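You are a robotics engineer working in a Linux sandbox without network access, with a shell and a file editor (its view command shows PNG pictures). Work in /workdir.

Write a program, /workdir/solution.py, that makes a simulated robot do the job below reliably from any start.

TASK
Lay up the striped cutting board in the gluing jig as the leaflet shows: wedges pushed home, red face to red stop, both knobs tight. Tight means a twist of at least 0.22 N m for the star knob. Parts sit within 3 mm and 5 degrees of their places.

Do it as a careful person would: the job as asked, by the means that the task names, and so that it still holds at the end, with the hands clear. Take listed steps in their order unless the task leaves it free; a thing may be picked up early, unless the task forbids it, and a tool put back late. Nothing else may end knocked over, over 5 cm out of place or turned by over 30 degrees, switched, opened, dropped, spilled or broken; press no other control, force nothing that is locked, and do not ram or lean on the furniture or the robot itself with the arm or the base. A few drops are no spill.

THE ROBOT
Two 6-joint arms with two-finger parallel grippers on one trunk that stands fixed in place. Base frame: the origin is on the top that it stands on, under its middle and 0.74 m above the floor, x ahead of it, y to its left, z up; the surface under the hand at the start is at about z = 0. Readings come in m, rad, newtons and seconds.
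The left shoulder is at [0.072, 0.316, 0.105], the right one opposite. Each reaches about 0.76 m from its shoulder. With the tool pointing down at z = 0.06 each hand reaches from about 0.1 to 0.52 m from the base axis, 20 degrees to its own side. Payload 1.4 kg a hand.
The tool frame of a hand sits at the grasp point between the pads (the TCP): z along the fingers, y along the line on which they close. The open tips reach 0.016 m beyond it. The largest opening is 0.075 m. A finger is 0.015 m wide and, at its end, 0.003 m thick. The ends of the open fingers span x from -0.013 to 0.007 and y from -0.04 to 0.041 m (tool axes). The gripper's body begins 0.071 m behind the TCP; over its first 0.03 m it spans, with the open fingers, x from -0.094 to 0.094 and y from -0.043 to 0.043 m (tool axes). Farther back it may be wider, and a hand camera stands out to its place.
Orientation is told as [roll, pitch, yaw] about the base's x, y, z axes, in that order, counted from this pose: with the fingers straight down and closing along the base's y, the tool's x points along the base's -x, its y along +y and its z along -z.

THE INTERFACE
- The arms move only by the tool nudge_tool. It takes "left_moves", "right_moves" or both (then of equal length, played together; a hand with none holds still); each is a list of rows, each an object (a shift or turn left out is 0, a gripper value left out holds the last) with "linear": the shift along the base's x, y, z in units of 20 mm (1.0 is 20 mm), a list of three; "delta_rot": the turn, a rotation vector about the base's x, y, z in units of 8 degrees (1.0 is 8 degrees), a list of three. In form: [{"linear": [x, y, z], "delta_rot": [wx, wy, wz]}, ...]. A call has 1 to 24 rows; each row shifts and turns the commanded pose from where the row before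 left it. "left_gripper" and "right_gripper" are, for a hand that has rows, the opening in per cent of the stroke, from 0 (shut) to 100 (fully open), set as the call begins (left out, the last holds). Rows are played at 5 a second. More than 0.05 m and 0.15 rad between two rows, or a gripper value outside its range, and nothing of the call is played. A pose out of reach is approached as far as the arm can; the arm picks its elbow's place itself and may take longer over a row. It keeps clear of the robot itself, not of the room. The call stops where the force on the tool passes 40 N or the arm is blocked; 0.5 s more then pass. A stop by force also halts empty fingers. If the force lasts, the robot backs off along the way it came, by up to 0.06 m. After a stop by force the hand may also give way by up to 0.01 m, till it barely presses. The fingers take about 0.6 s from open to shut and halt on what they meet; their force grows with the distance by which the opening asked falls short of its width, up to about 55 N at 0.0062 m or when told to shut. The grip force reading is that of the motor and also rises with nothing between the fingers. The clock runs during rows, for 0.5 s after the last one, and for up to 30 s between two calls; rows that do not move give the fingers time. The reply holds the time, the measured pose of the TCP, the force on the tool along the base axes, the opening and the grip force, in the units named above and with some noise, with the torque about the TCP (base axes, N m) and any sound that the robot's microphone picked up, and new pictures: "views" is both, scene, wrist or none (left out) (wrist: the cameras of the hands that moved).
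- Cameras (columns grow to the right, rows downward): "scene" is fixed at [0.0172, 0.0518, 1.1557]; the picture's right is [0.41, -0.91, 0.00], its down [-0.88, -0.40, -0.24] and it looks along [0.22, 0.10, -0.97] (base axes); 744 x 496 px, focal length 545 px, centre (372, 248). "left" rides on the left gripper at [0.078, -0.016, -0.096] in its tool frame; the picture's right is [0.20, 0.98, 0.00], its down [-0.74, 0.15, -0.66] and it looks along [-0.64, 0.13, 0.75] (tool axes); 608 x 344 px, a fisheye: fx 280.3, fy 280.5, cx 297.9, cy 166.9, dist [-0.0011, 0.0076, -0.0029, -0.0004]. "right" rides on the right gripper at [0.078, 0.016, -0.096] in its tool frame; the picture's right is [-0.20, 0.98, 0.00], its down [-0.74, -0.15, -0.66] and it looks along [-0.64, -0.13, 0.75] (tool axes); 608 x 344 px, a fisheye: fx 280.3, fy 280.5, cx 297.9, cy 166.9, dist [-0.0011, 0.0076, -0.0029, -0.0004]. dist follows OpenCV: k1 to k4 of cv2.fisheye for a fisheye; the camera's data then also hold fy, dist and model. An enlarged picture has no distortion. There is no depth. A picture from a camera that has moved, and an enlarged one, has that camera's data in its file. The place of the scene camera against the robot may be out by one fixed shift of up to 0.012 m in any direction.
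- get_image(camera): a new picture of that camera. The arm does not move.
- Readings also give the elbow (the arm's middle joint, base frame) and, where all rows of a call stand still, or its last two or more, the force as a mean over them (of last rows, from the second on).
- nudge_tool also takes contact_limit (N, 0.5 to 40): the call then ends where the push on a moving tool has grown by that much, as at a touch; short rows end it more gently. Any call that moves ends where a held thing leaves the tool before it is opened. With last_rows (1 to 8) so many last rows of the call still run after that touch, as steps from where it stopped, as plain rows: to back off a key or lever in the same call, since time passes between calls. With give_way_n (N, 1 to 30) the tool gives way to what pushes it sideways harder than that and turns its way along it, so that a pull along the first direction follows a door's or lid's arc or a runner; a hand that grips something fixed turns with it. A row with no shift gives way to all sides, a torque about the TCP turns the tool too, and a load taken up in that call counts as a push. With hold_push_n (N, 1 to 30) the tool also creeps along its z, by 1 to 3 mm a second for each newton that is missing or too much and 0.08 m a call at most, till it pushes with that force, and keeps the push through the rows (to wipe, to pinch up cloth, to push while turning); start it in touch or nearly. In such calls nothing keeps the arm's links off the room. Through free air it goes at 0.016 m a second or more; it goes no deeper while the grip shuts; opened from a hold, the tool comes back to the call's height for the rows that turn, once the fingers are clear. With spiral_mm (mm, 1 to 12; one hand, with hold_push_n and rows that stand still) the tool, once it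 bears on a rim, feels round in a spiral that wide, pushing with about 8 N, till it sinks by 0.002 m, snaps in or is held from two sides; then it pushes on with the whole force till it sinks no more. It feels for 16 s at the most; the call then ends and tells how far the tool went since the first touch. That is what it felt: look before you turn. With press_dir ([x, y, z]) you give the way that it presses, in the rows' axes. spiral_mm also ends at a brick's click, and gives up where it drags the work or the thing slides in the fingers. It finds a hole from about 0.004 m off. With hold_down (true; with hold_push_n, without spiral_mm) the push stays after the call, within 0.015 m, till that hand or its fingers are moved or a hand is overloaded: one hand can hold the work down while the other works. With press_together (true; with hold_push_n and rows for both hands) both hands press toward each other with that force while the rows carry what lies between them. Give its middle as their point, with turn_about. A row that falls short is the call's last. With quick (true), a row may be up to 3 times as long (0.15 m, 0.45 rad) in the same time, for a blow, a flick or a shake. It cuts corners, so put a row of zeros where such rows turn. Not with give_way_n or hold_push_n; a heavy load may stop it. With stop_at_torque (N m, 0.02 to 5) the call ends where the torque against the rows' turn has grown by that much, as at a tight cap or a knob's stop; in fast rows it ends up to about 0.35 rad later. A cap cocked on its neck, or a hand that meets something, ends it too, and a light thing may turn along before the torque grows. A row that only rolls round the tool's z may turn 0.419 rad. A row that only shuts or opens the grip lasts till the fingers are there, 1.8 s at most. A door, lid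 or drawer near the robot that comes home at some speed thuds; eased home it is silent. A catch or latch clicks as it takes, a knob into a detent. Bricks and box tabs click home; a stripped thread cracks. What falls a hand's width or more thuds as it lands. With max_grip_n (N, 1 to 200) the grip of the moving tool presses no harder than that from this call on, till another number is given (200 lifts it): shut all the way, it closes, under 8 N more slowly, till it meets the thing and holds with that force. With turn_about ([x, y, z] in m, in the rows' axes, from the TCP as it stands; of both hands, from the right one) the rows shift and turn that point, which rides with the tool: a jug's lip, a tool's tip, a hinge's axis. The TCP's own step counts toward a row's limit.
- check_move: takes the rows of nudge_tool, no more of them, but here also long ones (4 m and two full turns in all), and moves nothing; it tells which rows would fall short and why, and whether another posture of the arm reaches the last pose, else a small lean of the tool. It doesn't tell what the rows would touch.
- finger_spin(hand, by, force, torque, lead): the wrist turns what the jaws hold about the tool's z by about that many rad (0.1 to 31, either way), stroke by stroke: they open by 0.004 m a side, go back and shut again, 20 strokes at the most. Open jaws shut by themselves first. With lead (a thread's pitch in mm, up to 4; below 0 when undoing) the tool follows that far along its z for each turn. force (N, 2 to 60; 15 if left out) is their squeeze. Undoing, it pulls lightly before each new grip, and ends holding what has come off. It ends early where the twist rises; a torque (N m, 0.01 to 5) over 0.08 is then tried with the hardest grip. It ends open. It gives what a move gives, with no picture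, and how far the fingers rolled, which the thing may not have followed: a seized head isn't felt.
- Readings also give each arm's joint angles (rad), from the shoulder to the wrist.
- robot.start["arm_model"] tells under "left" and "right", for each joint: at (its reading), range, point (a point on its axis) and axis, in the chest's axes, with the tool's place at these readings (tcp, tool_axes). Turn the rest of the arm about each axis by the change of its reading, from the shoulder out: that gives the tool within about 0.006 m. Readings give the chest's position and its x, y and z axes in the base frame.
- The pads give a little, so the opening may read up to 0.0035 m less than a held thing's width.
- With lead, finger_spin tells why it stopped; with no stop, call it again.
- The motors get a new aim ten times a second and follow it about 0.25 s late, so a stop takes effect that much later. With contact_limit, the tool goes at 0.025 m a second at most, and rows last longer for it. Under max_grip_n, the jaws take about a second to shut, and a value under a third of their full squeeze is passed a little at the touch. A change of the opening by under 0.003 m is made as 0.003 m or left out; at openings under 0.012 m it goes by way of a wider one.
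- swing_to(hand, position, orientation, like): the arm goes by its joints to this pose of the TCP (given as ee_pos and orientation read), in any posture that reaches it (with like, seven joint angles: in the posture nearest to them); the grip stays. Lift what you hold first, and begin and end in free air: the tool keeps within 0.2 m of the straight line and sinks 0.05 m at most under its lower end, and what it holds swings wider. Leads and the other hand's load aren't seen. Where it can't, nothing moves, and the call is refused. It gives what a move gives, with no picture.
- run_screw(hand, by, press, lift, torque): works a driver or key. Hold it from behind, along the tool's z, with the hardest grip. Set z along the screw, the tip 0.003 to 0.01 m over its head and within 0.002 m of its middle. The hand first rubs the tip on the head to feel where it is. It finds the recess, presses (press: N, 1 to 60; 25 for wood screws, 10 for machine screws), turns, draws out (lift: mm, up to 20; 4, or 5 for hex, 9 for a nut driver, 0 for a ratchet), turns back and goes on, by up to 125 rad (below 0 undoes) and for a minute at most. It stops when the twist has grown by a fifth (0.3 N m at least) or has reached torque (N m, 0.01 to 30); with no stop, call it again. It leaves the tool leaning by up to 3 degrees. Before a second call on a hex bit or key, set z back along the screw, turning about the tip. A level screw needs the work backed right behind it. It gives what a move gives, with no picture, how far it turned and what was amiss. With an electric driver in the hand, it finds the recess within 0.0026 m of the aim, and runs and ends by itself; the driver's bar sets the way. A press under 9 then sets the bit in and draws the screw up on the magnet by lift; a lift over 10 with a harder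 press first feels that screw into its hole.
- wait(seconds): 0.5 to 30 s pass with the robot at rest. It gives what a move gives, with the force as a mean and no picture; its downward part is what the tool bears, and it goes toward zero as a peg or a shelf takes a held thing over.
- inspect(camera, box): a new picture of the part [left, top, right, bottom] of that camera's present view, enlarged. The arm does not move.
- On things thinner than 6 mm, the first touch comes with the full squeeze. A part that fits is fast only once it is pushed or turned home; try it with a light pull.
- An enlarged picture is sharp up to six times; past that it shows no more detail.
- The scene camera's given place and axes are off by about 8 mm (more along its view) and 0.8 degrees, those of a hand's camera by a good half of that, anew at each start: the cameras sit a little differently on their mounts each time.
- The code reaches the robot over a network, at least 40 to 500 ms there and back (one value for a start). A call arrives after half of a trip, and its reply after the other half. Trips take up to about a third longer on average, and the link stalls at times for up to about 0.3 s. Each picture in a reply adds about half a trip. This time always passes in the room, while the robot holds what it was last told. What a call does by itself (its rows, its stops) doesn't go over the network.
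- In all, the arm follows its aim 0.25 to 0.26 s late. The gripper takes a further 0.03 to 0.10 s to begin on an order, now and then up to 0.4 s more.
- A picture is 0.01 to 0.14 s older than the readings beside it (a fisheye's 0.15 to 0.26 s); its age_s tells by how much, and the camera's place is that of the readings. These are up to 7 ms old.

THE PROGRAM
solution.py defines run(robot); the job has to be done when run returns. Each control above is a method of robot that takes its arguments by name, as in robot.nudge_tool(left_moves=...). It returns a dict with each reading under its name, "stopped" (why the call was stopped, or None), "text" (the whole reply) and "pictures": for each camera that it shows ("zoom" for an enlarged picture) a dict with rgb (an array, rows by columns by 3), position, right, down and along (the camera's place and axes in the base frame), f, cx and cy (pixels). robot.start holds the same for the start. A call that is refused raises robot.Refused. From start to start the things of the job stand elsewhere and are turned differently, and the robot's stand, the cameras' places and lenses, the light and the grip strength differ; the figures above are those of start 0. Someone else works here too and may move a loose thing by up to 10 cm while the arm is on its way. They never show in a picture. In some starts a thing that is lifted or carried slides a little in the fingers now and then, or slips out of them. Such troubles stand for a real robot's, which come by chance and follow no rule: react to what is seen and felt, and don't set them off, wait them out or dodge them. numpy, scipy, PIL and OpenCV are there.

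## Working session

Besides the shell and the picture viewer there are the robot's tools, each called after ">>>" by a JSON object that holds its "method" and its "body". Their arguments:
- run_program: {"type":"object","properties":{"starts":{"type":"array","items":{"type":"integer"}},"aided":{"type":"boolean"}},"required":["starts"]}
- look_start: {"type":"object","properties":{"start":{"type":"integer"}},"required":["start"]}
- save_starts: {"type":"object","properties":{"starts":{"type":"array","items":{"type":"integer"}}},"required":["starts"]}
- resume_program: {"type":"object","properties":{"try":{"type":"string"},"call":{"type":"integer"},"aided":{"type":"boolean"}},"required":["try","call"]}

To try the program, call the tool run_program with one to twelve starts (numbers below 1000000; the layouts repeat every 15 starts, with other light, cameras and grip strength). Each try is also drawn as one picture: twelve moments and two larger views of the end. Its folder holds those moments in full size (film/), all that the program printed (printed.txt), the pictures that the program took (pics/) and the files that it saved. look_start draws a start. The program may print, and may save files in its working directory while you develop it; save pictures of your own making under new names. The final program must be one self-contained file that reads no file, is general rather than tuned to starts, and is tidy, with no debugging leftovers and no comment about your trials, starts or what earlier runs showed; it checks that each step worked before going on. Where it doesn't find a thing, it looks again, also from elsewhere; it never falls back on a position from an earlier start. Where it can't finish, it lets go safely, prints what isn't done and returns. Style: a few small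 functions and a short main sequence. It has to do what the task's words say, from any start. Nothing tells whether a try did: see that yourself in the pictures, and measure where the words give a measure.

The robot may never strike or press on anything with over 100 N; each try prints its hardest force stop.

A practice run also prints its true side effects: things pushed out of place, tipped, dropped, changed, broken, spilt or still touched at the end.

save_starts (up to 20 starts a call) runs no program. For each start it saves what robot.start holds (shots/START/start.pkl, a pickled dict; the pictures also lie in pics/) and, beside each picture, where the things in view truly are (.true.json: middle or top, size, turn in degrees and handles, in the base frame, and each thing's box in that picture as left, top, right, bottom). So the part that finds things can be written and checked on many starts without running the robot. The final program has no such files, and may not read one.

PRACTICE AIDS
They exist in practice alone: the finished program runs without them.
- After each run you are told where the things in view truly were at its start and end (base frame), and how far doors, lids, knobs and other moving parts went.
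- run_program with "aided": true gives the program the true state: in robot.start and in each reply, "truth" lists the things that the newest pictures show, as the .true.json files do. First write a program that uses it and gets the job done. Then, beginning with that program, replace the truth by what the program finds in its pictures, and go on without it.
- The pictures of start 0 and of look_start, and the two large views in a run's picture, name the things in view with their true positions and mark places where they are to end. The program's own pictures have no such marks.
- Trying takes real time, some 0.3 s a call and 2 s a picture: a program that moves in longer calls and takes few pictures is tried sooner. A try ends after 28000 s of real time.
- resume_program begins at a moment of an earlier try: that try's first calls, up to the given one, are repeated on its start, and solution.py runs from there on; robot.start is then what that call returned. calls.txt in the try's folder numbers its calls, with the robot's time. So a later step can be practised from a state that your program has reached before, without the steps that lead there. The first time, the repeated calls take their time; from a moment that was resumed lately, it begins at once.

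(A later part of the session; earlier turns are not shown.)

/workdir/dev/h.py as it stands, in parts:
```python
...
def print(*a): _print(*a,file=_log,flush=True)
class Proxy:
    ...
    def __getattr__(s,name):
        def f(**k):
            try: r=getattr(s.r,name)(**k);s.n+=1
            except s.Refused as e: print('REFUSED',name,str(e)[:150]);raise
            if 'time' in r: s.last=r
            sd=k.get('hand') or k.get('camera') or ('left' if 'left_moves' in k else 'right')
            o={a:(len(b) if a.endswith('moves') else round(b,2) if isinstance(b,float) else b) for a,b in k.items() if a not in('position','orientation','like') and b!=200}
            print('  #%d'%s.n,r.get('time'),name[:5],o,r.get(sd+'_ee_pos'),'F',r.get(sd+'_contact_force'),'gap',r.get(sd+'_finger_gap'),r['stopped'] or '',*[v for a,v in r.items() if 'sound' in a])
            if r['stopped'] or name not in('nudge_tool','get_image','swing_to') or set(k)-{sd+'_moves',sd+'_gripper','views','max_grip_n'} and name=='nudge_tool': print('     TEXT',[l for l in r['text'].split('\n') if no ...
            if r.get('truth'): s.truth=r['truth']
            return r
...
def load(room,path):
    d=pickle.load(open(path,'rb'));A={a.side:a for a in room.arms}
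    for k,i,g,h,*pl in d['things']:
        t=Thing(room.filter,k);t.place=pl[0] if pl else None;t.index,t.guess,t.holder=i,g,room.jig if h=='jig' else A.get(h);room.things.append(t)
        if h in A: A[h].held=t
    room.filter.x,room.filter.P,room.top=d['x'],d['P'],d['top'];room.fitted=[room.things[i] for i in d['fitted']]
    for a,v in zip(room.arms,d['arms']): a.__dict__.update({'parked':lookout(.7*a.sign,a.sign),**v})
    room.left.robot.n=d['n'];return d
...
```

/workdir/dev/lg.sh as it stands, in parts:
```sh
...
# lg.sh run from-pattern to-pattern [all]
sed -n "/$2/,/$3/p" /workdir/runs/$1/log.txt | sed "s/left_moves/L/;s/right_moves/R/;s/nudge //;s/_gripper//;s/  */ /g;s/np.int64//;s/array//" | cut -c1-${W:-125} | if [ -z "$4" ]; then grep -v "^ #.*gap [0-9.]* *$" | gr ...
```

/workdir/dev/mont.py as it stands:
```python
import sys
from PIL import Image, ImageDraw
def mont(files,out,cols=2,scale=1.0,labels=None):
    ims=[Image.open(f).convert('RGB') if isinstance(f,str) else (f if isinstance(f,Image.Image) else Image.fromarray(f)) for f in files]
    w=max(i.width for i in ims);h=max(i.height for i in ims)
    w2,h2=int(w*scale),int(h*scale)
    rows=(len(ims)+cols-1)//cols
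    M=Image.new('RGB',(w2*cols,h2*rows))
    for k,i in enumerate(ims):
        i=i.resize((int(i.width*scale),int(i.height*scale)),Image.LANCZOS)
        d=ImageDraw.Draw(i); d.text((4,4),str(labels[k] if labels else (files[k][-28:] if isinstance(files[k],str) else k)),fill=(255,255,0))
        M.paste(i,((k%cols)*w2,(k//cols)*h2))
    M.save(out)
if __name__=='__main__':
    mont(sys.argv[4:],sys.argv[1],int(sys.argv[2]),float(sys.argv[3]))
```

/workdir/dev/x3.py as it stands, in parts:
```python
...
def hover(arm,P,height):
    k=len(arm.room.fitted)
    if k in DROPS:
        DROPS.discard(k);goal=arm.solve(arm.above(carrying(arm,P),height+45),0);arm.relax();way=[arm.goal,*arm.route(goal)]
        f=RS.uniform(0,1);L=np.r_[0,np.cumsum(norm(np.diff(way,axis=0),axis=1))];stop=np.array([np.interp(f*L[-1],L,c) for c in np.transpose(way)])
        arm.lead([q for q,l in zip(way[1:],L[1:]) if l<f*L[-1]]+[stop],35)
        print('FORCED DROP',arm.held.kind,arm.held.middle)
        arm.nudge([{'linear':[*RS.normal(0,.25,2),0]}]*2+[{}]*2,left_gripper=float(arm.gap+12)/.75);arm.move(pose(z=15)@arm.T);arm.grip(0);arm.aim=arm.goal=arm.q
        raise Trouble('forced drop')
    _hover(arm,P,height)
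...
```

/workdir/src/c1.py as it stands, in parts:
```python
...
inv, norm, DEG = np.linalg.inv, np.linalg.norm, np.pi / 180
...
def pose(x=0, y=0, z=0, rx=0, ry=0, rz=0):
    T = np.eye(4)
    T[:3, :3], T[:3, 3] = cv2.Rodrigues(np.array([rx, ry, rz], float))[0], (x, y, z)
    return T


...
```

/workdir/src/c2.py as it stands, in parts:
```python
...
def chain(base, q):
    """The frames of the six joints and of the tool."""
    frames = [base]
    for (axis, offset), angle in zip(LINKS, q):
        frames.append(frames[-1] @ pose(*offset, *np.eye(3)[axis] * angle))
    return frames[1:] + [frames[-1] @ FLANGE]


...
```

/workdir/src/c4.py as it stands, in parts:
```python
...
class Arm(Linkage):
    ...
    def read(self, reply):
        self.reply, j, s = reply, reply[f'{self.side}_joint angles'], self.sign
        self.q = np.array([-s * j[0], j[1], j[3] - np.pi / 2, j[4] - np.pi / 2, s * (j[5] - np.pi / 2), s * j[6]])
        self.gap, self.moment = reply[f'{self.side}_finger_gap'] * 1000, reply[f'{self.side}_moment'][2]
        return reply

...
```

```bash
cd /workdir; sed -n '6339,6400p;6513,6586p' runs/035_start53/log.txt | sed "s/left_moves/L/;s/right_moves/R/;s/nudge //;s/_gripper//;s/  */ /g;s/np.int64//;s/array//" | cut -c1-150 | grep -v "^ measure.* \(cherry\|maple\|walnut\|padauk\|caul\|wedge\|tub\)"
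```

```text
=== fit knob
> pick knob
> approach knob
 #1371 3220.4 swing {'hand': 'left'} [0.23, 0.2872, 0.1956] F [0.4, 0.4, 0.7] gap 0.0747 
 #1372 3224.5 {'L': 17} [0.1929, 0.592, 0.3132] F [-0.7, -1.4, -1.3] gap 0.0747 
 #1373 3226.2 {'R': 5, 'right': 100.0} [0.1847, -0.5899, 0.3124] F [0.1, -0.5, 0.2] gap 0.0747 
 #1374 3227.1 swing {'hand': 'right'} [0.1847, -0.5899, 0.3124] F [0.2, -0.5, -0.4] gap 0.0747 
 #1375 3232.7 {'R': 24} [0.5662, -0.0375, 0.1152] F [-6.8, -3.8, -0.9] gap 0.0747 
 #1376 3233.6 {'R': 1} [0.5664, -0.0372, 0.1154] F [-5.3, -3.7, -2.7] gap 0.0747 
 #1377 3234.5 {'R': 1, 'views': 'wrist'} [0.5664, -0.0372, 0.1154] F [-5.9, -2.9, -1.9] gap 0.0747 
 measure#1377 jig True share 1.00 moved [-0.55 -1.74 -2.16 -0.22 0.4 -0.18]
 measure#1377 knob True share 0.98 moved [ 0.78 -0.08 -0.61 0.05 0.11 -0.14]
 #1378 3237.6 {'R': 10} [0.5656, -0.0376, 0.0547] F [-0.5, -1.1, 2.4] gap 0.0747 
 miss [-1.83 0.56 -0.52] [-0.03 0.19 0.08] dq [ 0.12 -0.21 0.44 -0.05 0.03 -0.07]
 #1379 3238.5 {'R': 1, 'views': 'wrist'} [0.5656, -0.0376, 0.0546] F [0.2, 0.6, 1.3] gap 0.0747 
 measure#1379 knob True share 0.80 moved [-0.06 2.4 -0.27 0.02 0.05 -0.53]
< approach cpu 1.0 ('cost 30.0', 'right', ([ -5.3 , 0. , 22.48, 0. , -32. , 0. ]), np.float64(65.2))
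 #1380 3240.8 {'R': 5, 'right': 86.93} [0.5652, -0.0383, 0.0501] F [-5.0, -2.1, 0.8] gap 0.0649 
 #1381 3242.1 {'R': 3} [0.5629, -0.0404, 0.0443] F [5.8, 2.5, -0.8] gap 0.0649 
 miss [-3.35 -1.27 -5.82] [-0.64 1.2 -0.16] dq [ 0.07 0.63 -0.28 1.01 -0.13 -0.18]
 #1382 3243.4 {'R': 3} [0.5682, -0.0379, 0.0547] F [8.8, 4.4, 2.0] gap 0.0649 
 #1383 3244.7 {'R': 3} [0.5657, -0.0397, 0.0482] F [2.1, 0.6, -1.9] gap 0.0649 
 settled 3 [ 1.66 0.45 1.02 0.09 -0.11 0.11]
 #1384 3246.6 {'R': 6} [0.5636, -0.0402, 0.0232] F [-3.5, -2.2, 0.9] gap 0.0649 
 miss [-3.29 -1.85 -3.91] [-0.42 0.55 -0.21] dq [ 0.05 -0.2 1.02 -0.14 -0.23 -0.15]
 #1385 3247.9 {'R': 3} [0.5632, -0.0408, 0.0211] F [-9.3, -3.6, 1.2] gap 0.0649 
 #1386 3249.2 {'R': 3} [0.5632, -0.0403, 0.0208] F [-8.3, -4.4, 1.8] gap 0.0649 
 settled 2 [5.78 0.06 2.53 0.18 1.37 0.26]
 #1387 3251.1 {'R': 5, 'right': 0.0} [0.5643, -0.0398, 0.0208] F [-7.7, -4.1, 2.9] gap 0.037 
 #1388 3254.2 {'R': 12} [0.5658, -0.0406, 0.1057] F [-9.2, -5.5, -2.8] gap 0.0368 
 miss [-0.49 -0.35 -0.5 ] [-0.22 0.07 -0.29] dq [ 0.07 -0. 0.07 0.09 -0.33 -0.23]
> check_hold right 
 #1389 3255.1 {'R': 1, 'views': 'wrist'} [0.5658, -0.0406, 0.1056] F [-9.5, -4.4, -3.1] gap 0.0368 
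 measure#1389 knob False share 0.76 moved [-0. 0. 0. 0. 0. 0.]
 measure#1389 knob True share 0.63 moved [ 0.06 -0.29 -4.12 -0.15 25.12 0. ]
< check_hold cpu 0.2 [-15.81 0.23 16.36 0.15 -57.13 -0.04]
< pick cpu 1.3 
> put_down right
> free_spot right
< free_spot cpu 0.8 
 #1390 3257.1 swing {'hand': 'right'} [0.5658, -0.0405, 0.1074] F [3.6, 2.5, 2.6] gap 0.0368 
 #1391 3260.8 {'R': 15} [0.4817, -0.0211, 0.0973] F [5.6, 6.2, 1.0] gap 0.0368 
> check_hold right
 #1392 3261.7 {'R': 1, 'views': 'wrist'} [0.4817, -0.0211, 0.0975] F [5.6, 5.8, 1.7] gap 0.0368 
 measure#1392 knob False share 0.69 moved [-0. 0. 0. 0. 0. 0.]
 measure#1392 knob True share 0.56 moved [ 0.12 -0.25 0.23 0.36 7.24 0.02]
< check_hold cpu 0.2 [-17.83 0.58 13.99 -0.19 -64.36 0.13]
 #1393 3266.2 {'R': 17} [0.4816, -0.0158, 0.0259] F [-0.4, -0.1, 7.4] gap 0.0368 
 miss [-0.98 -0.43 7.41] [0.17 0.64 0.14] dq [-0.14 -0.77 -0.78 1.78 0.64 0.09]
> release right 
 #1394 3268.5 {'R': 5, 'right': 70.4} [0.482, -0.0161, 0.0272] F [-1.0, -0.2, 0.1] gap 0.0529 
 #1395 3269.4 swing {'hand': 'right'} [0.4822, -0.0164, 0.0273] F [0.4, 0.1, 0.0] gap 0.0529 
 #1396 3272.5 {'R': 12} [0.4819, -0.0193, 0.1166] F [0.4, 1.0, -2.4] gap 0.0529 
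 miss [-0.26 -1.26 -1.48] [-0.28 0.22 -0.14] dq [-0.06 0.14 0.05 0.22 -0.06 -0.08]
 #1397 3274.4 {'R': 5, 'right': 100.0} [0.482, -0.0201, 0.1169] F [0.7, 1.7, -1.9] gap 0.0747 
< release cpu 0.0 
< put_down cpu 1.2 
> find knob
 #1398 3275.3 swing {'hand': 'right'} [0.4822, -0.02, 0.1161] F [1.4, 1.0, 0.6] gap 0.0747 
< find cpu 11.7 
> pick knob
> approach knob
 #1407 3302.7 swing {'hand': 'right'} [0.4628, -0.1464, 0.1475] F [3.9, 1.5, 1.8] gap 0.0747 
 #1408 3307.6 {'R': 21} [0.1902, -0.5896, 0.3119] F [3.4, -0.5, 2.4] gap 0.0747 
 #1409 3309.3 {'L': 5, 'left': 100.0} [0.1921, 0.5936, 0.3152] F [-0.6, -0.8, -0.2] gap 0.0747 
 #1410 3310.2 swing {'hand': 'left'} [0.192, 0.5935, 0.3152] F [0.8, 0.3, 0.1] gap 0.0747 
 #1411 3315.8 {'L': 24} [0.5015, -0.0032, 0.1276] F [-4.4, 1.8, -0.3] gap 0.0747 
 #1412 3317.1 {'L': 3} [0.4913, -0.0304, 0.1192] F [-5.1, 3.8, -2.4] gap 0.0747 
 #1413 3318.0 {'L': 1, 'views': 'wrist'} [0.4914, -0.0307, 0.1193] F [-5.4, 3.8, -1.8] gap 0.0747 
 measure#1413 knob True share 0.90 moved [-1.04 0.91 -1.08 0.01 0.12 0.36]
 #1414 3321.1 {'L': 10} [0.49, -0.0354, 0.0595] F [-7.2, 5.3, -1.8] gap 0.0747 
 miss [-2.32 -1.01 -2.95] [ 0.05 0.21 -0.18] dq [-0.22 -0.41 1.41 -0.8 -0.08 0.06]
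 #1415 3322.0 {'L': 1, 'views': 'wrist'} [0.4901, -0.0354, 0.0595] F [-7.8, 4.9, -1.6] gap 0.0747 
 measure#1415 knob True share 0.93 moved [ 3.01 -3.41 -0.09 0.09 0.06 0.02]
 #1416 3324.8 {'L': 9} [0.4913, -0.0352, 0.1134] F [-8.5, 6.2, -3.4] gap 0.0747 
 miss [-0.99 -1.52 -1.02] [-0.03 0.12 -0.15] dq [-0.17 0.09 0.05 -0.07 -0.08 0.06]
 #1417 3326.6 {'L': 5, 'left': 100.0} [0.4913, -0.0351, 0.1134] F [-7.8, 6.3, -2.6] gap 0.0747 
 #1418 3327.7 swing {'hand': 'left'} [0.4911, -0.0351, 0.1142] F [2.2, -2.3, 1.7] gap 0.0747 
 #1419 3332.8 {'L': 22} [0.4971, -0.0284, 0.1223] F [6.8, -5.9, 2.5] gap 0.0747 
 #1420 3333.7 {'L': 1, 'views': 'wrist'} [0.4971, -0.0284, 0.1224] F [7.1, -5.6, 1.9] gap 0.0747 
 measure#1420 jig True share 0.60 moved [-0.57 -0.11 0.17 0.06 0.07 -0.05]
 measure#1420 knob True share 0.80 moved [-4.12 2.32 -0.36 0.02 -0.06 -0.73]
 #1421 3336.5 {'L': 8} [0.4966, -0.0279, 0.1755] F [6.5, -4.4, 3.9] gap 0.0747 
 miss [-0.57 1.21 -0.07] [ 0.28 0.41 -0. ] dq [ 0.09 0.38 -0.84 0.96 -0.08 -0.07]
 #1422 3338.2 {'L': 5, 'left': 100.0} [0.4965, -0.0279, 0.1755] F [7.0, -4.9, 2.9] gap 0.0747 
 #1423 3339.2 swing {'hand': 'left'} [0.4964, -0.0274, 0.1741] F [-1.7, 2.3, -1.9] gap 0.0747 
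 #1424 3344.5 {'L': 23} [0.4884, -0.0355, 0.1244] F [-2.1, 0.7, 1.5] gap 0.0747 
 #1425 3345.4 {'L': 1, 'views': 'wrist'} [0.4884, -0.0355, 0.1243] F [-2.0, 1.2, 0.9] gap 0.0747 
 measure#1425 knob True share 0.88 moved [ 2.33 0.09 -0.9 0.02 0.1 -0.14]
 #1426 3348.5 {'L': 10} [0.4947, -0.0332, 0.061] F [-5.6, 3.4, -0.4] gap 0.0747 
 miss [ 0.18 -2.27 -0.86] [-0.16 -0.14 0.01] dq [-0.18 0.25 -0.24 -0.22 0.02 0.2 ]
 #1427 3349.4 {'L': 1, 'views': 'wrist'} [0.4948, -0.0332, 0.0609] F [-3.9, 3.6, -0.6] gap 0.0747 
 measure#1427 knob True share 0.94 moved [ 0.91 -4.73 0.99 -0.06 0.01 0.81]
 #1428 3352.2 {'L': 9} [0.4944, -0.0318, 0.1143] F [-7.8, 5.1, -2.1] gap 0.0747 
 miss [-0.29 -0.97 -0.08] [-0.06 -0.15 0.1 ] dq [-0.13 -0.16 0.34 -0.34 0.13 0.19]
 #1429 3354.0 {'L': 5, 'left': 100.0} [0.4945, -0.0318, 0.1143] F [-7.0, 4.5, -2.9] gap 0.0747 
 #1430 3354.9 swing {'hand': 'left'} [0.4937, -0.0318, 0.1136] F [4.0, -2.8, 2.3] gap 0.0747 
 #1431 3359.8 {'L': 21} [0.4967, -0.0296, 0.1231] F [4.4, -3.7, 0.5] gap 0.0747 
 #1432 3360.7 {'L': 1, 'views': 'wrist'} [0.4967, -0.0297, 0.1232] F [5.0, -3.8, 0.7] gap 0.0747 
 measure#1432 jig True share 0.55 moved [-1.07 -1.17 -0.51 0.06 0.21 -0.22]
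 measure#1432 knob True share 0.79 moved [-2.99 3.61 -0.3 0.02 -0.03 -0.18]
 #1433 3363.5 {'L': 8} [0.4971, -0.0293, 0.1761] F [6.1, -4.8, 3.6] gap 0.0747 
 miss [-0.63 0.71 -0.54] [ 0.07 0.27 -0.06] dq [ 0.07 -0. 0.01 0.24 -0.16 -0.07]
 #1434 3365.3 {'L': 5, 'left': 100.0} [0.4971, -0.0295, 0.1762] F [6.6, -4.3, 3.4] gap 0.0747 
 #1435 3366.2 swing {'hand': 'left'} [0.4972, -0.0288, 0.1752] F [-2.7, 1.2, -0.8] gap 0.0747 
 #1436 3371.3 {'L': 22} [0.4887, -0.0364, 0.1197] F [0.9, -2.3, 3.0] gap 0.0747 
 #1437 3372.2 {'L': 1, 'views': 'wrist'} [0.4891, -0.0366, 0.1192] F [1.8, -1.6, 2.8] gap 0.0747 
 measure#1437 knob True share 0.88 moved [ 2.03 -0.58 -0.91 0.02 0.1 -0.38]
 #1438 3375.3 {'L': 10} [0.4944, -0.034, 0.0614] F [-4.6, 3.0, -1.2] gap 0.0747 
 miss [ 0.1 -1.71 -0.65] [-0.14 -0.24 -0.15] dq [-0.15 -0.11 0.39 -0.57 0.03 -0. ]
 #1439 3376.2 {'L': 1, 'views': 'wrist'} [0.4945, -0.034, 0.0613] F [-4.2, 2.7, -0.8] gap 0.0747 
 measure#1439 knob True share 0.95 moved [ 1.86 -3.95 0.79 -0.04 -0.01 0.45]
 #1440 3379.1 {'L': 9} [0.4942, -0.0324, 0.1129] F [-8.2, 5.0, -2.4] gap 0.0747 
 miss [-0.64 -1.26 -1.37] [-0.11 -0.2 -0.16] dq [-0.16 -0.5 1.27 -1.01 0.03 -0.01]
 #1441 3380.9 {'L': 5, 'left': 100.0} [0.4943, -0.0323, 0.1129] F [-8.2, 4.4, -3.3] gap 0.0747 
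 #1442 3381.8 swing {'hand': 'left'} [0.4932, -0.0321, 0.1119] F [3.5, -3.0, 1.9] gap 0.0747 
 #1443 3386.9 {'L': 22} [0.4962, -0.0284, 0.1219] F [7.8, -6.0, 3.0] gap 0.0747 
 #1444 3387.8 {'L': 1, 'views': 'wrist'} [0.4962, -0.0285, 0.122] F [7.7, -5.7, 2.2] gap 0.0747 
 measure#1444 jig True share 0.62 moved [-0.9 -1.47 -0.82 0. 0.17 -0.18]
 measure#1444 knob True share 0.78 moved [-3.98 3.43 -0.27 0.02 -0.04 0.06]
 #1445 3390.6 {'L': 8} [0.4979, -0.0289, 0.1764] F [7.0, -4.4, 3.7] gap 0.0747 
 miss [-0.13 0.09 0.25] [-0.09 0.03 -0.14] dq [ 0.05 -0.12 0.14 -0.07 -0.15 -0.14]
Trying again: the knob is not seen well.
> let_go left
```

```bash
cd /workdir; python3 dev/mont.py dev/m1.png 2 1.3 runs/035_start53/o1379.png runs/035_start53/o1389.png runs/035_start53/o1392.png runs/035_start53/o1415.png; python3 - <<'E'
import pickle
for n in (1379,1389,1392):
    d=pickle.load(open(f'/workdir/runs/035_start53/s{n}.pkl','rb'))
    print(n,[(t['name'],t['centre'],t['yaw'],t['tilt']) for t in d['truth'] if 'knob' in t['name']])
E
```

```text
1379 [('star knob', [0.571, -0.042, 0.012], 89.0, 0), ('star knob', [0.247, 0.28, 0.084], -67.0, 0)]
1389 [('star knob', [0.573, -0.042, 0.096], 89.0, 1), ('star knob', [0.247, 0.28, 0.084], -67.0, 0)]
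1392 [('star knob', [0.492, -0.031, 0.089], 33.0, 16), ('star knob', [0.247, 0.28, 0.084], -67.0, 0)]
```

View /workdir/dev/m1.png

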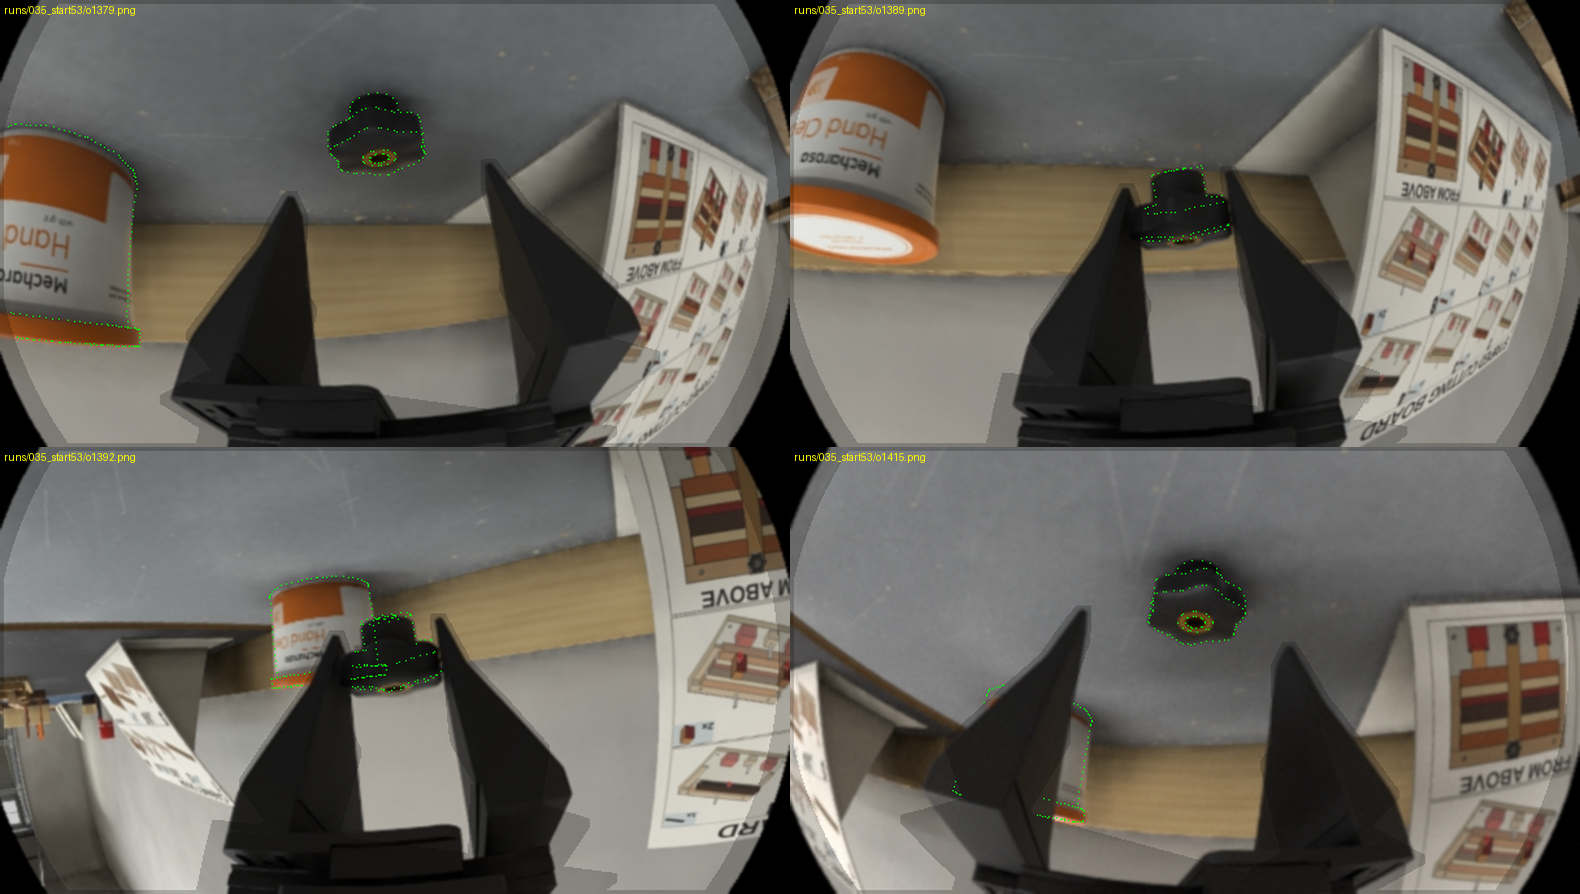

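```bash
cd /workdir; grep -nE "^=== fit|Trying|FORCED|HUNT|^< approach" runs/035_start52/log.txt | cut -c1-170 | tail -32; n=$(grep -n "wedge has slipped" runs/035_start52/log.txt | head -1 | cut -d: -f1); sed -n "$((n-14)),$((n))p" runs/035_start52/log.txt | cut -c1-170
```

```text
1328:=== fit wedge
1351:< approach cpu 1.3 ('cost 27.0', 'right', array([  0.  ,   0.  ,  60.  ,   0.  ,  -0.  , 180.01]), np.int64(48))
1411:< approach cpu 1.2 ('cost 0.4', 'left', array([ 0.,  0., 60.,  0.,  0.,  0.]), np.int64(58))
1476:=== fit wedge
1492:< approach cpu 1.0 ('cost 27.5', 'left', array([  0.  ,   0.  ,  60.  ,  -0.  ,  -0.  , -90.01]), np.int64(66))
1544:< approach cpu 0.7 ('cost 0.6', 'left', array([ 0.,  0., 60.,  0.,  0.,  0.]), np.int64(58))
1562:FORCED DROP wedge [163.37 131.03 124.54]
1567:Trying again: forced drop.
1695:HUNT 0.52 [217.27 130.73  15.4 ] [-0.96  0.06 -0.29] ('true', [0.215, 0.134, 0.019], -78.0, 90)
1801:HUNT 0.72 [211.38 132.86  18.36] [-1.   -0.02 -0.01] ('true', [0.215, 0.134, 0.019], -78.0, 90)
1824:< approach cpu 1.4 ('cost 38.2', 'right', array([ -10.  ,    0.  ,   50.  ,  127.29,   -0.  , -127.29]), np.int64(48))
1846:Trying again: the wedge has slipped out.
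1961:HUNT 0.77 [ -4.82 102.4   15.94] [-0.01 -1.    0.01] ('true', [-0.001, 0.104, 0.015], -46.0, 90)
1983:< approach cpu 2.6 ('cost 42.6', 'right', array([ -0.  ,  -9.27,  46.25,  85.16,  85.16, -57.44]), np.int64(56))
1996:Trying again: a finger has landed on something at the wedge.
2128:HUNT 0.79 [ -5.89 101.74  15.77] [ 0.01 -1.   -0.02] ('true', [-0.001, 0.104, 0.015], -46.0, 90)
2144:< approach cpu 1.7 ('cost 43.8', 'left', array([ -0.  ,  -9.27,  31.25,  85.16,  85.16, -57.44]), np.int64(66))
2151:Trying again: a finger has landed on something at the wedge.
2280:HUNT 0.82 [ -5.33 101.9   15.75] [-0.01 -1.    0.02] ('true', [-0.001, 0.104, 0.015], -46.0, 90)
2296:< approach cpu 1.9 ('cost 42.0', 'left', array([ -0.  ,  -9.27,  46.25,  85.16,  85.16, -57.44]), np.int64(56))
2303:Trying again: a finger has landed on something at the wedge.
2431:HUNT 0.50 [ -7.22 103.22  19.33] [ 0.27  0.96 -0.12] ('true', [-0.001, 0.104, 0.015], -46.0, 90)
2546:HUNT 0.82 [ -6.16 102.08  16.06] [-0.01 -1.    0.02] ('true', [-0.001, 0.104, 0.015], -46.0, 90)
2562:< approach cpu 1.3 ('cost 42.0', 'left', array([ -0.  ,  -9.27,  46.25,  85.16,  85.16, -57.44]), np.int64(56))
2569:Trying again: a finger has landed on something at the wedge.
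2698:HUNT 0.00 [-13.38 100.37  11.06] [ 0.8  -0.02  0.6 ] ('true', [-0.001, 0.104, 0.015], -46.0, 90)
2813:HUNT 0.81 [ -5.55 102.21  15.26] [ 0.   -1.    0.02] ('true', [-0.001, 0.104, 0.015], -46.0, 90)
2829:< approach cpu 1.4 ('cost 42.0', 'left', array([ -0.  ,  -9.27,  46.25,  85.16,  85.16, -57.44]), np.int64(56))
2836:Trying again: a finger has landed on something at the wedge.
2963:HUNT 0.81 [ -5.64 102.06  16.21] [ 0.   -1.    0.02] ('true', [-0.001, 0.104, 0.015], -46.0, 90)
2979:< approach cpu 1.5 ('cost 42.0', 'left', array([ -0.  ,  -9.27,  46.25,  85.16,  85.16, -57.44]), np.int64(56))
2986:Trying again: a finger has landed on something at the wedge.
  #541 1241.5 nudge {'right_moves': 5, 'right_gripper': 0.0} [0.2246, 0.1368, 0.0287] F [0.1, -2.1, 2.9] gap 0.0292 
  #542 1244.7 nudge {'right_moves': 12} [0.2246, 0.1353, 0.1087] F [-1.7, -8.7, -2.8] gap 0.0292 
    miss [ 0.47 -0.22  0.11] [-0.05 -0.    0.11] dq [-0.06  0.02 -0.06  0.08 -0.02  0.18]
> check_hold right 
  #543 1245.7 nudge {'right_moves': 1, 'views': 'wrist'} [0.2245, 0.1353, 0.1088] F [-1.4, -8.7, -3.3] gap 0.0292 
    measure#543 wedge True share 1.00 moved [-1.32  0.78  0.88  0.35 -0.25 -0.16]
< check_hold cpu 0.1 [  -7.95   -0.49   49.88  126.76   -0.2  -127.31]
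< pick cpu 1.5 
> put_down right
> free_spot right
< free_spot cpu 1.2 
  #544 1248.1 swing {'hand': 'right'} [0.2248, 0.1352, 0.1095] F [0.2, 2.0, -0.3] gap 0.0292 
  #545 1254.6 nudge {'right_moves': 24} [0.0865, 0.0994, 0.1118] F [0.0, 0.1, -0.1] gap 0.0 stopped in row 24 (right hand): the held thing left the tool; the commanded po
     TEXT ['stopped in row 24 (right hand): the held thing left the tool; the commanded pose is now the measured one']
Trying again: the wedge has slipped out.
```

```bash
cd /workdir; cat > dev/st2.py <<'E'
import glob,re,pickle
src=''.join(open(f'/workdir/src/c{i}.py').read() for i in (1,2,3,4,5));exec(src)
np.set_printoptions(precision=1,suppress=True)
D=[]
for r in sorted(glob.glob('runs/03[345]_start*')):
    try: C=pickle.load(open(r+'/cmd.pkl','rb'))
    except Exception: continue
    L=open(r+'/log.txt').read().split('\n');n=0;S={}
    for l in L:
        m=re.match(r'  #(\d+)',l)
        if m: n=int(m[1])
        m=re.match(r'    settled (\d+)',l)
        if m:
            for k in range(int(m[1])): S[n-k]=int(m[1])
    for c in C:
        if c[0] in S:
            b=pose();d=norm((chain(b,c[3][-1])[-1]-chain(b,c[4])[-1])[:3,3]);D.append((d,r,c[0],S[c[0]],c[6]))
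d=np.array([x[0] for x in D]);print(len(d),np.percentile(d,[50,90,99,99.7]))
for x in sorted(D,key=lambda x:-x[0])[:40]: print('%.1f'%x[0],*x[1:])
E
OMP_NUM_THREADS=1 python3 dev/st2.py
```

```text
573 [ 7.3 15.2 23.5 28. ]
30.8 runs/034_start30 219 10 None
28.6 runs/034_start30 218 10 None
27.7 runs/035_start52 582 7 None
25.9 runs/034_start30 217 10 None
25.4 runs/035_start52 581 7 None
24.5 runs/034_start30 216 10 None
23.1 runs/035_start52 580 7 None
21.4 runs/034_start30 215 10 None
20.9 runs/035_start52 579 7 None
20.9 runs/035_start45 217 9 None
20.8 runs/034_start32 183 8 None
20.8 runs/035_start53 1214 11 None
20.0 runs/034_start36 276 5 None
19.9 runs/034_start36 272 5 None
19.8 runs/034_start36 273 5 None
19.7 runs/034_start36 275 5 None
19.7 runs/035_start53 1386 2 None
19.1 runs/035_start52 578 7 None
19.1 runs/035_start53 1381 3 None
18.9 runs/034_start36 274 5 None
18.1 runs/035_start45 686 5 None
18.0 runs/034_start30 214 10 None
18.0 runs/035_start52 266 12 None
17.9 runs/035_start45 515 2 None
17.7 runs/034_start39 233 8 None
17.0 runs/034_start32 182 8 None
16.9 runs/035_start45 292 7 None
16.8 runs/035_start52 577 7 None
16.8 runs/035_start45 651 2 None
16.5 runs/035_start45 685 5 None
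16.4 runs/035_start48 363 5 None
16.4 runs/035_start48 362 5 None
16.3 runs/035_start52 260 12 None
16.3 runs/034_start32 355 1 None
16.3 runs/035_start45 411 4 None
16.2 runs/035_start56 145 4 None
16.1 runs/035_start53 1213 11 None
16.1 runs/035_start53 1215 11 None
16.1 runs/035_start56 146 4 None
16.1 runs/035_start53 502 2 None
```

```bash
cd /workdir; grep -n -A16 "^  #207 " runs/034_start30/log.txt | cut -c1-150; grep -A14 "^  #574 " runs/035_start52/log.txt | cut -c1-150;  grep -A14 "^  #1205 " runs/035_start53/log.txt | cut -c1-150; grep -A10 "^  #270 " runs/034_start36/log.txt | cut -c1-150
```

```text
751:  #207 457.1 nudge {'right_moves': 10} [0.3885, -0.2481, 0.0529] F [-0.1, 0.5, 1.7] gap 0.0751 
752-    miss [0.42 2.43 0.41] [0.1  0.01 0.14] dq [ 0.33  0.13 -0.28  0.14  0.1  -0.19]
753-  #208 457.9 nudge {'right_moves': 1, 'views': 'wrist'} [0.3885, -0.2482, 0.0528] F [-0.3, 0.5, 2.1] gap 0.0751 
754-    measure#208 tub True share 0.81 moved [-2.89 -0.38  5.3  -0.17  0.66 -0.02]
755-    measure#208 wedge True share 0.69 moved [ 0.05 -0.22  0.33 -0.06 -0.02  0.03]
756-    measure#208 knob False share 0.00 moved [0. 0. 0. 0. 0. 0.]
757-    measure#208 knob True share 0.69 moved [-1.7  -2.25 -1.3   0.09  0.06 -1.12]
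758-< approach cpu 1.2 ('cost 26.2', 'right', array([ 0.,  0., 24.,  0.,  0.,  0.]), np.float64(65.2))
759-  #209 460.1 nudge {'right_moves': 5, 'right_gripper': 86.93} [0.3887, -0.248, 0.0523] F [0.0, 1.9, 1.7] gap 0.0651 
760-  #210 461.4 nudge {'right_moves': 3} [0.388, -0.2481, 0.0518] F [4.9, 1.9, 2.2] gap 0.0651 
761-    miss [0.53 4.85 4.45] [ 0.91 -0.75  0.47] dq [ 0.4  -0.76 -0.02 -0.07  0.85  0.06]
762-  #211 462.5 nudge {'right_moves': 3} [0.388, -0.2496, 0.0514] F [3.9, 2.2, 4.1] gap 0.0651 
763-  #212 463.7 nudge {'right_moves': 3} [0.3874, -0.2504, 0.051] F [3.6, 1.2, 6.9] gap 0.0651 
764-  #213 464.9 nudge {'right_moves': 3} [0.3872, -0.2514, 0.0506] F [5.0, 1.3, 7.6] gap 0.0651 
765-  #214 466.1 nudge {'right_moves': 3} [0.3871, -0.2515, 0.0505] F [-0.4, 1.2, 6.9] gap 0.0651 
766-  #215 467.3 nudge {'right_moves': 3} [0.3871, -0.2514, 0.0503] F [-0.1, 0.4, 7.5] gap 0.0651 
767-  #216 468.5 nudge {'right_moves': 3} [0.3871, -0.2514, 0.0502] F [-2.6, 0.2, 8.0] gap 0.0651 
  #574 1335.8 nudge {'right_moves': 1, 'views': 'wrist'} [-0.0259, 0.1025, 0.0574] F [-0.8, -1.1, 2.1] gap 0.0748 
    measure#574 caul True share 1.00 moved [ 0.72  0.76  1.54  0.16  0.03 -0.21]
    measure#574 knob True share 0.92 moved [ 0.2   0.19 -0.36 -0.13 -0.07 -0.13]
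    measure#574 knob False share 0.18 moved [0. 0. 0. 0. 0. 0.]
    measure#574 wedge True share 0.95 moved [-1.09  0.18 -1.04  0.    0.01  0.33]
< approach cpu 2.6 ('cost 42.6', 'right', array([ -0.  ,  -9.27,  46.25,  85.16,  85.16, -57.44]), np.int64(56))
  #575 1338.6 nudge {'right_moves': 5, 'right_gripper': 74.67} [-0.0259, 0.102, 0.0546] F [-0.4, -1.5, 1.5] gap 0.0558 
  #576 1339.7 nudge {'right_moves': 3} [-0.0258, 0.102, 0.0546] F [-0.2, -1.2, 0.8] gap 0.0558 
    miss [-2.35 -1.79  1.87] [-0.07  0.25  0.53] dq [ 0.29 -0.21  0.06  0.32  0.19  0.31]
  #577 1341.0 nudge {'right_moves': 3} [-0.0257, 0.102, 0.0544] F [-1.1, -2.9, 1.4] gap 0.0558 
  #578 1342.0 nudge {'right_moves': 3} [-0.0256, 0.102, 0.0544] F [0.0, -2.4, 0.3] gap 0.0558 
  #579 1343.4 nudge {'right_moves': 3} [-0.0255, 0.102, 0.0543] F [-1.2, -4.3, 1.2] gap 0.0558 
  #580 1344.8 nudge {'right_moves': 3} [-0.0254, 0.102, 0.0542] F [-0.8, -2.8, 0.8] gap 0.0558 
  #581 1346.2 nudge {'right_moves': 3} [-0.0252, 0.102, 0.0544] F [-0.9, -3.9, 0.6] gap 0.0558 
  #582 1347.6 nudge {'right_moves': 3} [-0.0251, 0.102, 0.0544] F [-1.9, -2.9, 0.5] gap 0.0558 
  #1205 2824.4 nudge {'left_moves': 10} [0.4341, -0.086, 0.058] F [-6.8, 7.8, -2.4] gap 0.0745 
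    miss [-0.34  1.77 -4.79] [ 0.43  0.31 -0.16] dq [ 0.08  0.06  0.92 -0.41  0.01 -0.27]
  #1206 2825.2 nudge {'left_moves': 1, 'views': 'wrist'} [0.434, -0.0861, 0.058] F [-7.2, 7.5, -3.3] gap 0.0745 
    measure#1206 tub False share 0.39 moved [0. 0. 0. 0. 0. 0.]
    measure#1206 knob True share 0.76 moved [-1.97 -0.01  1.01 -0.15  0.16 -0.21]
    measure#1206 knob True share 0.93 moved [-1.37 -0.7  -0.91 -0.03 -0.22  0.24]
< approach cpu 1.1 ('cost 2.7', 'left', array([ -3.42,   0.  ,  23.4 ,   0.  , -20.  ,   0.  ]), np.float64(65.2))
  #1207 2827.7 nudge {'left_moves': 5, 'left_gripper': 86.93} [0.434, -0.0864, 0.058] F [-5.9, 5.2, -1.5] gap 0.0655 
  #1208 2828.9 nudge {'left_moves': 3} [0.4349, -0.0897, 0.054] F [0.7, -0.1, 1.8] gap 0.0655 
    miss [ 0.38  0.76 -3.39] [ 0.22  0.23 -0.18] dq [ 0.09  0.34  0.09 -0.08 -0.09 -0.27]
  #1209 2830.2 nudge {'left_moves': 3} [0.4342, -0.0895, 0.0531] F [1.8, -0.7, 1.8] gap 0.0655 
  #1210 2831.6 nudge {'left_moves': 3} [0.4351, -0.0905, 0.0539] F [-5.0, 6.6, -2.6] gap 0.0655 
  #1211 2832.9 nudge {'left_moves': 3} [0.4331, -0.0886, 0.0465] F [3.3, -2.9, 1.9] gap 0.0655 
  #1212 2834.2 nudge {'left_moves': 3} [0.4343, -0.0898, 0.045] F [6.8, -5.5, 2.2] gap 0.0655 
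  #1213 2835.5 nudge {'left_moves': 3} [0.4343, -0.09, 0.0465] F [7.9, -7.7, 1.5] gap 0.0655 
  #270 658.0 nudge {'left_moves': 1, 'views': 'wrist'} [0.1343, 0.2149, 0.0722] F [1.1, -0.1, 1.7] gap 0.0748 
    measure#270 jig True share 0.92 moved [ 1.14  0.81  1.3  -0.13 -0.33  0.12]
    measure#270 walnut True share 0.93 moved [ 0.02 -0.04 -0.06 -0.   -0.    0.  ]
    measure#270 caul False share 0.28 moved [0. 0. 0. 0. 0. 0.]
    measure#270 maple False share 0.18 moved [ 0. -0.  0.  0.  0.  0.]
    measure#270 padauk True share 1.00 moved [-0.7   0.27 -0.04  0.    0.   -0.08]
< approach cpu 5.2 ('cost 7.9', 'left', array([ 33.74,   1.88,  26.67, -10.97,   9.97,  -0.96]), np.int64(32))
  #271 662.4 nudge {'left_moves': 5, 'left_gripper': 42.67} [0.1339, 0.2151, 0.0715] F [1.5, 0.0, 1.5] gap 0.0319 
  #272 663.9 nudge {'left_moves': 3} [0.1341, 0.2165, 0.0661] F [-1.1, 0.1, 1.4] gap 0.0319 
    miss [-0.79 -0.64 16.43] [-2.06  0.72  1.57] dq [ 1.93 -2.58 -2.8   3.98 -1.52 -0.73]
  #273 665.3 nudge {'left_moves': 3} [0.136, 0.2183, 0.0606] F [1.0, 0.5, 2.1] gap 0.0319 
```

```bash
cd /workdir; n=$(grep -n "Trying" runs/035_start49/log.txt | head -1 | cut -d: -f1); sed -n "$((n-22)),$((n+6))p" runs/035_start49/log.txt | cut -c1-170 | grep -v measure; cat dev/mock2.py; cat dev/mock.py | head -60; cat dev/mall.sh
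```

```text
  #89 207.1 nudge {'left_moves': 10} [0.1938, 0.1435, 0.0641] F [-1.3, -0.2, 9.2] gap 0.075 
    miss [-1.91  3.72  6.41] [ 0.9  -0.11  0.07] dq [-0.3  -0.62 -0.8   2.22  0.54  0.34]
  #90 207.9 nudge {'left_moves': 1, 'views': 'wrist'} [0.1938, 0.1435, 0.0641] F [-2.1, -1.2, 9.1] gap 0.075 
< approach cpu 2.0 ('cost 4.6', 'left', array([22.  , -1.91, 26.82, 11.  , -0.  , -0.  ]), np.int64(36))
  #91 210.8 nudge {'left_moves': 5, 'left_gripper': 48.0} [0.2062, 0.1447, 0.066] F [1.4, -0.1, 8.4] gap 0.036 
  #92 212.1 nudge {'left_moves': 3} [0.2063, 0.1446, 0.0657] F [-0.4, -0.3, 14.5] gap 0.036 
    miss [10.52  4.76 14.7 ] [ 1.67 -3.9  -0.13] dq [-0.07 -1.05 -1.75  2.3   4.24 -0.33]
  #93 213.5 nudge {'left_moves': 3} [0.2061, 0.1448, 0.0652] F [-0.6, 0.2, 19.8] gap 0.036 
  #94 214.8 nudge {'left_moves': 3} [0.206, 0.1458, 0.0641] F [-2.5, -0.1, 23.4] gap 0.036 
  #95 216.1 nudge {'left_moves': 3} [0.205, 0.1473, 0.0612] F [-3.3, -1.1, 29.3] gap 0.036 
  #96 217.4 nudge {'left_moves': 3} [0.205, 0.1473, 0.061] F [-5.4, -3.3, 33.5] gap 0.036 
  #97 218.7 nudge {'left_moves': 3} [0.205, 0.147, 0.0605] F [-8.9, -1.3, 39.0] gap 0.036 
  #98 220.0 nudge {'left_moves': 3} [0.205, 0.147, 0.0602] F [-10.2, -4.1, 43.5] gap 0.036 
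  #99 221.3 nudge {'left_moves': 3} [0.2049, 0.1469, 0.06] F [-11.7, -3.8, 48.5] gap 0.036 
  #100 222.5 nudge {'left_moves': 3} [0.2073, 0.1456, 0.0657] F [-2.0, 1.1, 5.9] gap 0.0359 stopped in row 3 (left hand): the force on the tool passed its limit at 55 N (
     TEXT ['stops so far: 1, the hardest at 55 N', 'stopped in row 3 (left hand): the force on the tool passed its limit at 55 N (the readings are from after the stop); t
Trying again: the left arm stopped in row 3 (left hand): the force on the tool passed its limit at 55 N (the readings are from after the stop); the commanded pose is now 
> let_go left
  #101 223.5 swing {'hand': 'left'} [0.2079, 0.1459, 0.0663] F [0.0, -0.1, 0.8] gap 0.0359 
  #102 225.4 nudge {'left_moves': 5, 'left_gripper': 58.53} [0.2078, 0.1458, 0.0663] F [0.7, 1.3, 1.2] gap 0.0439 
  #103 228.3 nudge {'left_moves': 11} [0.2084, 0.1478, 0.1454] F [1.0, 0.3, -3.3] gap 0.0439 
    miss [0.46 0.23 1.17] [-0.1  -0.28 -0.09] dq [-0.01 -0.22 -0.06  0.02  0.19 -0.09]
  #104 230.2 nudge {'left_moves': 5, 'left_gripper': 100.0} [0.2077, 0.1482, 0.1463] F [0.8, 1.7, -2.8] gap 0.075 
# planner test on dropped parts: mock2.py kind n
import sys
KIND,N=sys.argv[1],int(sys.argv[2]);sys.argv=sys.argv[:1]
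exec(open('dev/mock.py').read())
def topple(part):
    T=part.T.copy();c=part.shape.middle.copy()
    if part.kind=='knob': c[2]=15.2
    if part.kind=='wedge': c=np.array([1.9,0,33.8])
    P=part.shape.corners-c;R=T[:3,:3];h=lambda R:-(P@R[2]).min()
    for step in (.02,.004):
      while True:
        C=[pose(0,0,0,step*np.cos(a),step*np.sin(a))[:3,:3]@R for a in np.r_[np.arange(0,6.28,.1),np.arctan2(R[1,0],R[0,0])+np.array([0,np.pi])]];B=min(C,key=h)
        if h(B)>h(R)-1e-6: break
        R=B
    m=apply(T,c);T[:3,:3]=R;T[:3,3]=(m[0],m[1],h(R))-R@c;part.put(T,np.zeros(6))
tilt=lambda p:'[%d]'%(np.arccos(max(U[2,2] for U in likenesses(p.kind,p.T)).clip(-1,1))/DEG)
def find(room,part): OUT.append(tilt(part));topple(part);OUT.append(tilt(part))
Room.seek=lambda *a,**k:True
rs=np.random.default_rng(1)
for i in range(N):
    n=i%15;room=Room(Robot(n));t0=time.time();OUT.clear();ROWS[0]=0
    for k,T in things(n)[::-1]:
        t=Thing(room.filter,k);t.put(T,np.zeros(6));room.things.append(t)
    room.top=ConvexHull(np.concatenate([apply(t.T,t.shape.corners)[:,:2] for t in room.things]+[[a.base[:2,3] for a in room.arms]])).equations
    S=steps();k=[s[0] for s in S].index(KIND)
    for kind,place,_ in S[:k]:
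        p=room.loose(kind)[0];p.put(place,np.zeros(6),room.jig);room.fitted.append(p)
    part=room.loose(KIND)[0];part.place=S[k][1]
    while True:
        R=Rotation.random(random_state=rs).as_rotvec();part.put(pose(rs.uniform(150,450),rs.uniform(-200,500),50,*R),np.zeros(6));topple(part)
        if upright(part) is None and part.middle[2]<40 and clearance([(part.shape,part.T)],[(t.shape,t.T) for t in room.things+room.fixtures() if t is not part]+[(LIMBS[0],a.base) for a in room.arms])>8: break
    OUT.append(str(part.middle.round())+tilt(part)+str(part.T[2,:3].round(1)))
    try:
        for a in room.arms: a.q=a.aim=a.goal=lookout(.3,a.sign);a.park()
        fetch(room,part);OUT.append('OK')
    except Trouble as e: OUT.append('FAIL %s @%s'%(e,[f.name+':%d'%f.lineno for f in traceback.extract_tb(e.__traceback__)][2:]))
    _print(n,'%.0fs'%(time.time()-t0),*OUT,flush=True)
# planner test without physics or vision: mock.py start[:seed] ...
import glob,sys,time,pickle,traceback
exec(''.join(open(f).read() for f in sorted(glob.glob('src/c[1-9].py'))))
exec('def things'+open('dev/vt.py').read().split('def things')[1].split('def survey_log')[0]);sys.path.insert(0,'dev');import truth as TR
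np.set_printoptions(precision=2,suppress=True,linewidth=190)
_print=print;print=lambda *a:None
class Pic:
    def __init__(s,arm): s.arm=arm
    def measure(s,*a,**k): return True
class Robot:
    def __init__(s,n): s.start=pickle.load(open(f'shots/{n%15}/start.pkl','rb'))
ROWS=[0]
def nudge(s,rows,**o): s.q=s.aim;ROWS[0]+=len(rows);return {'stopped':None}
def grip(s,gap,f=0): s.gap=gap if gap>0 or not s.want else s.want
Arm.nudge=nudge;Arm.grip=grip;Arm.look=lambda s:Pic(s);Arm.lag=lambda s,q,w:w*1e-9;Arm.want=0;Arm.relax=lambda s:None
Room.refresh=lambda *a,**k:None;Room.seek=lambda *a,**k:True
_approach=approach;OUT=[]
def approach(*a):
    r=_approach(*a);r[1].want=r.hold.width;t=twist(r.hold.reach@DOWN);OUT.append('%s%s%.0f'%(a[1].kind[:2],r[1].side[0].upper(),r[0])+('(%d,%d,%d)'%(t[0],t[4]/DEG,t[3]/DEG) if r[0]>4 else ''));return r
_release=release
def release(arm,*a): _release(arm,*a);arm.want=0
exec(open('dev/mockx.py').read())
for arg in sys.argv[1:]:
    n,seed=(list(map(int,arg.split(':')))+[None])[:2]
    room=Room(Robot(n));t0=time.time();OUT.clear();ROWS[0]=0
    for k,T in things(n)[::-1]:
        t=Thing(room.filter,k);t.put(T,np.zeros(6));room.things.append(t)
    if not room.all('leaflet'): t=Thing(room.filter,'leaflet');t.put(room.jig.T@pose(175),np.zeros(6));room.things.append(t)
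    room.top=ConvexHull(np.concatenate([apply(t.T,t.shape.corners)[:,:2] for t in room.things]+[[a.base[:2,3] for a in room.arms]])).equations
    try:
        for a in room.arms: a.q=a.aim=a.goal=lookout(.3,a.sign);a.park()
        for kind,place,method in steps(): fit(room,kind,place,method)
    except Trouble as e: OUT.append('FAIL %s @%s'%(e,[f.name+':%d'%f.lineno for f in traceback.extract_tb(e.__traceback__)][2:]))
    _print(arg,'%.0fs rows %d'%(time.time()-t0,ROWS[0]),*OUT,flush=True)
#!/bin/bash
cd /workdir; export OMP_NUM_THREADS=1; python3 dev/mock.py 0$1 1$1 2$1 3$1 4$1 5$1 6$1 7$1 > dev/o1 2>&1 & python3 dev/mock.py 8$1 9$1 10$1 11$1 12$1 13$1 14$1 > dev/o2 2>&1; wait; cat dev/o1 dev/o2
```

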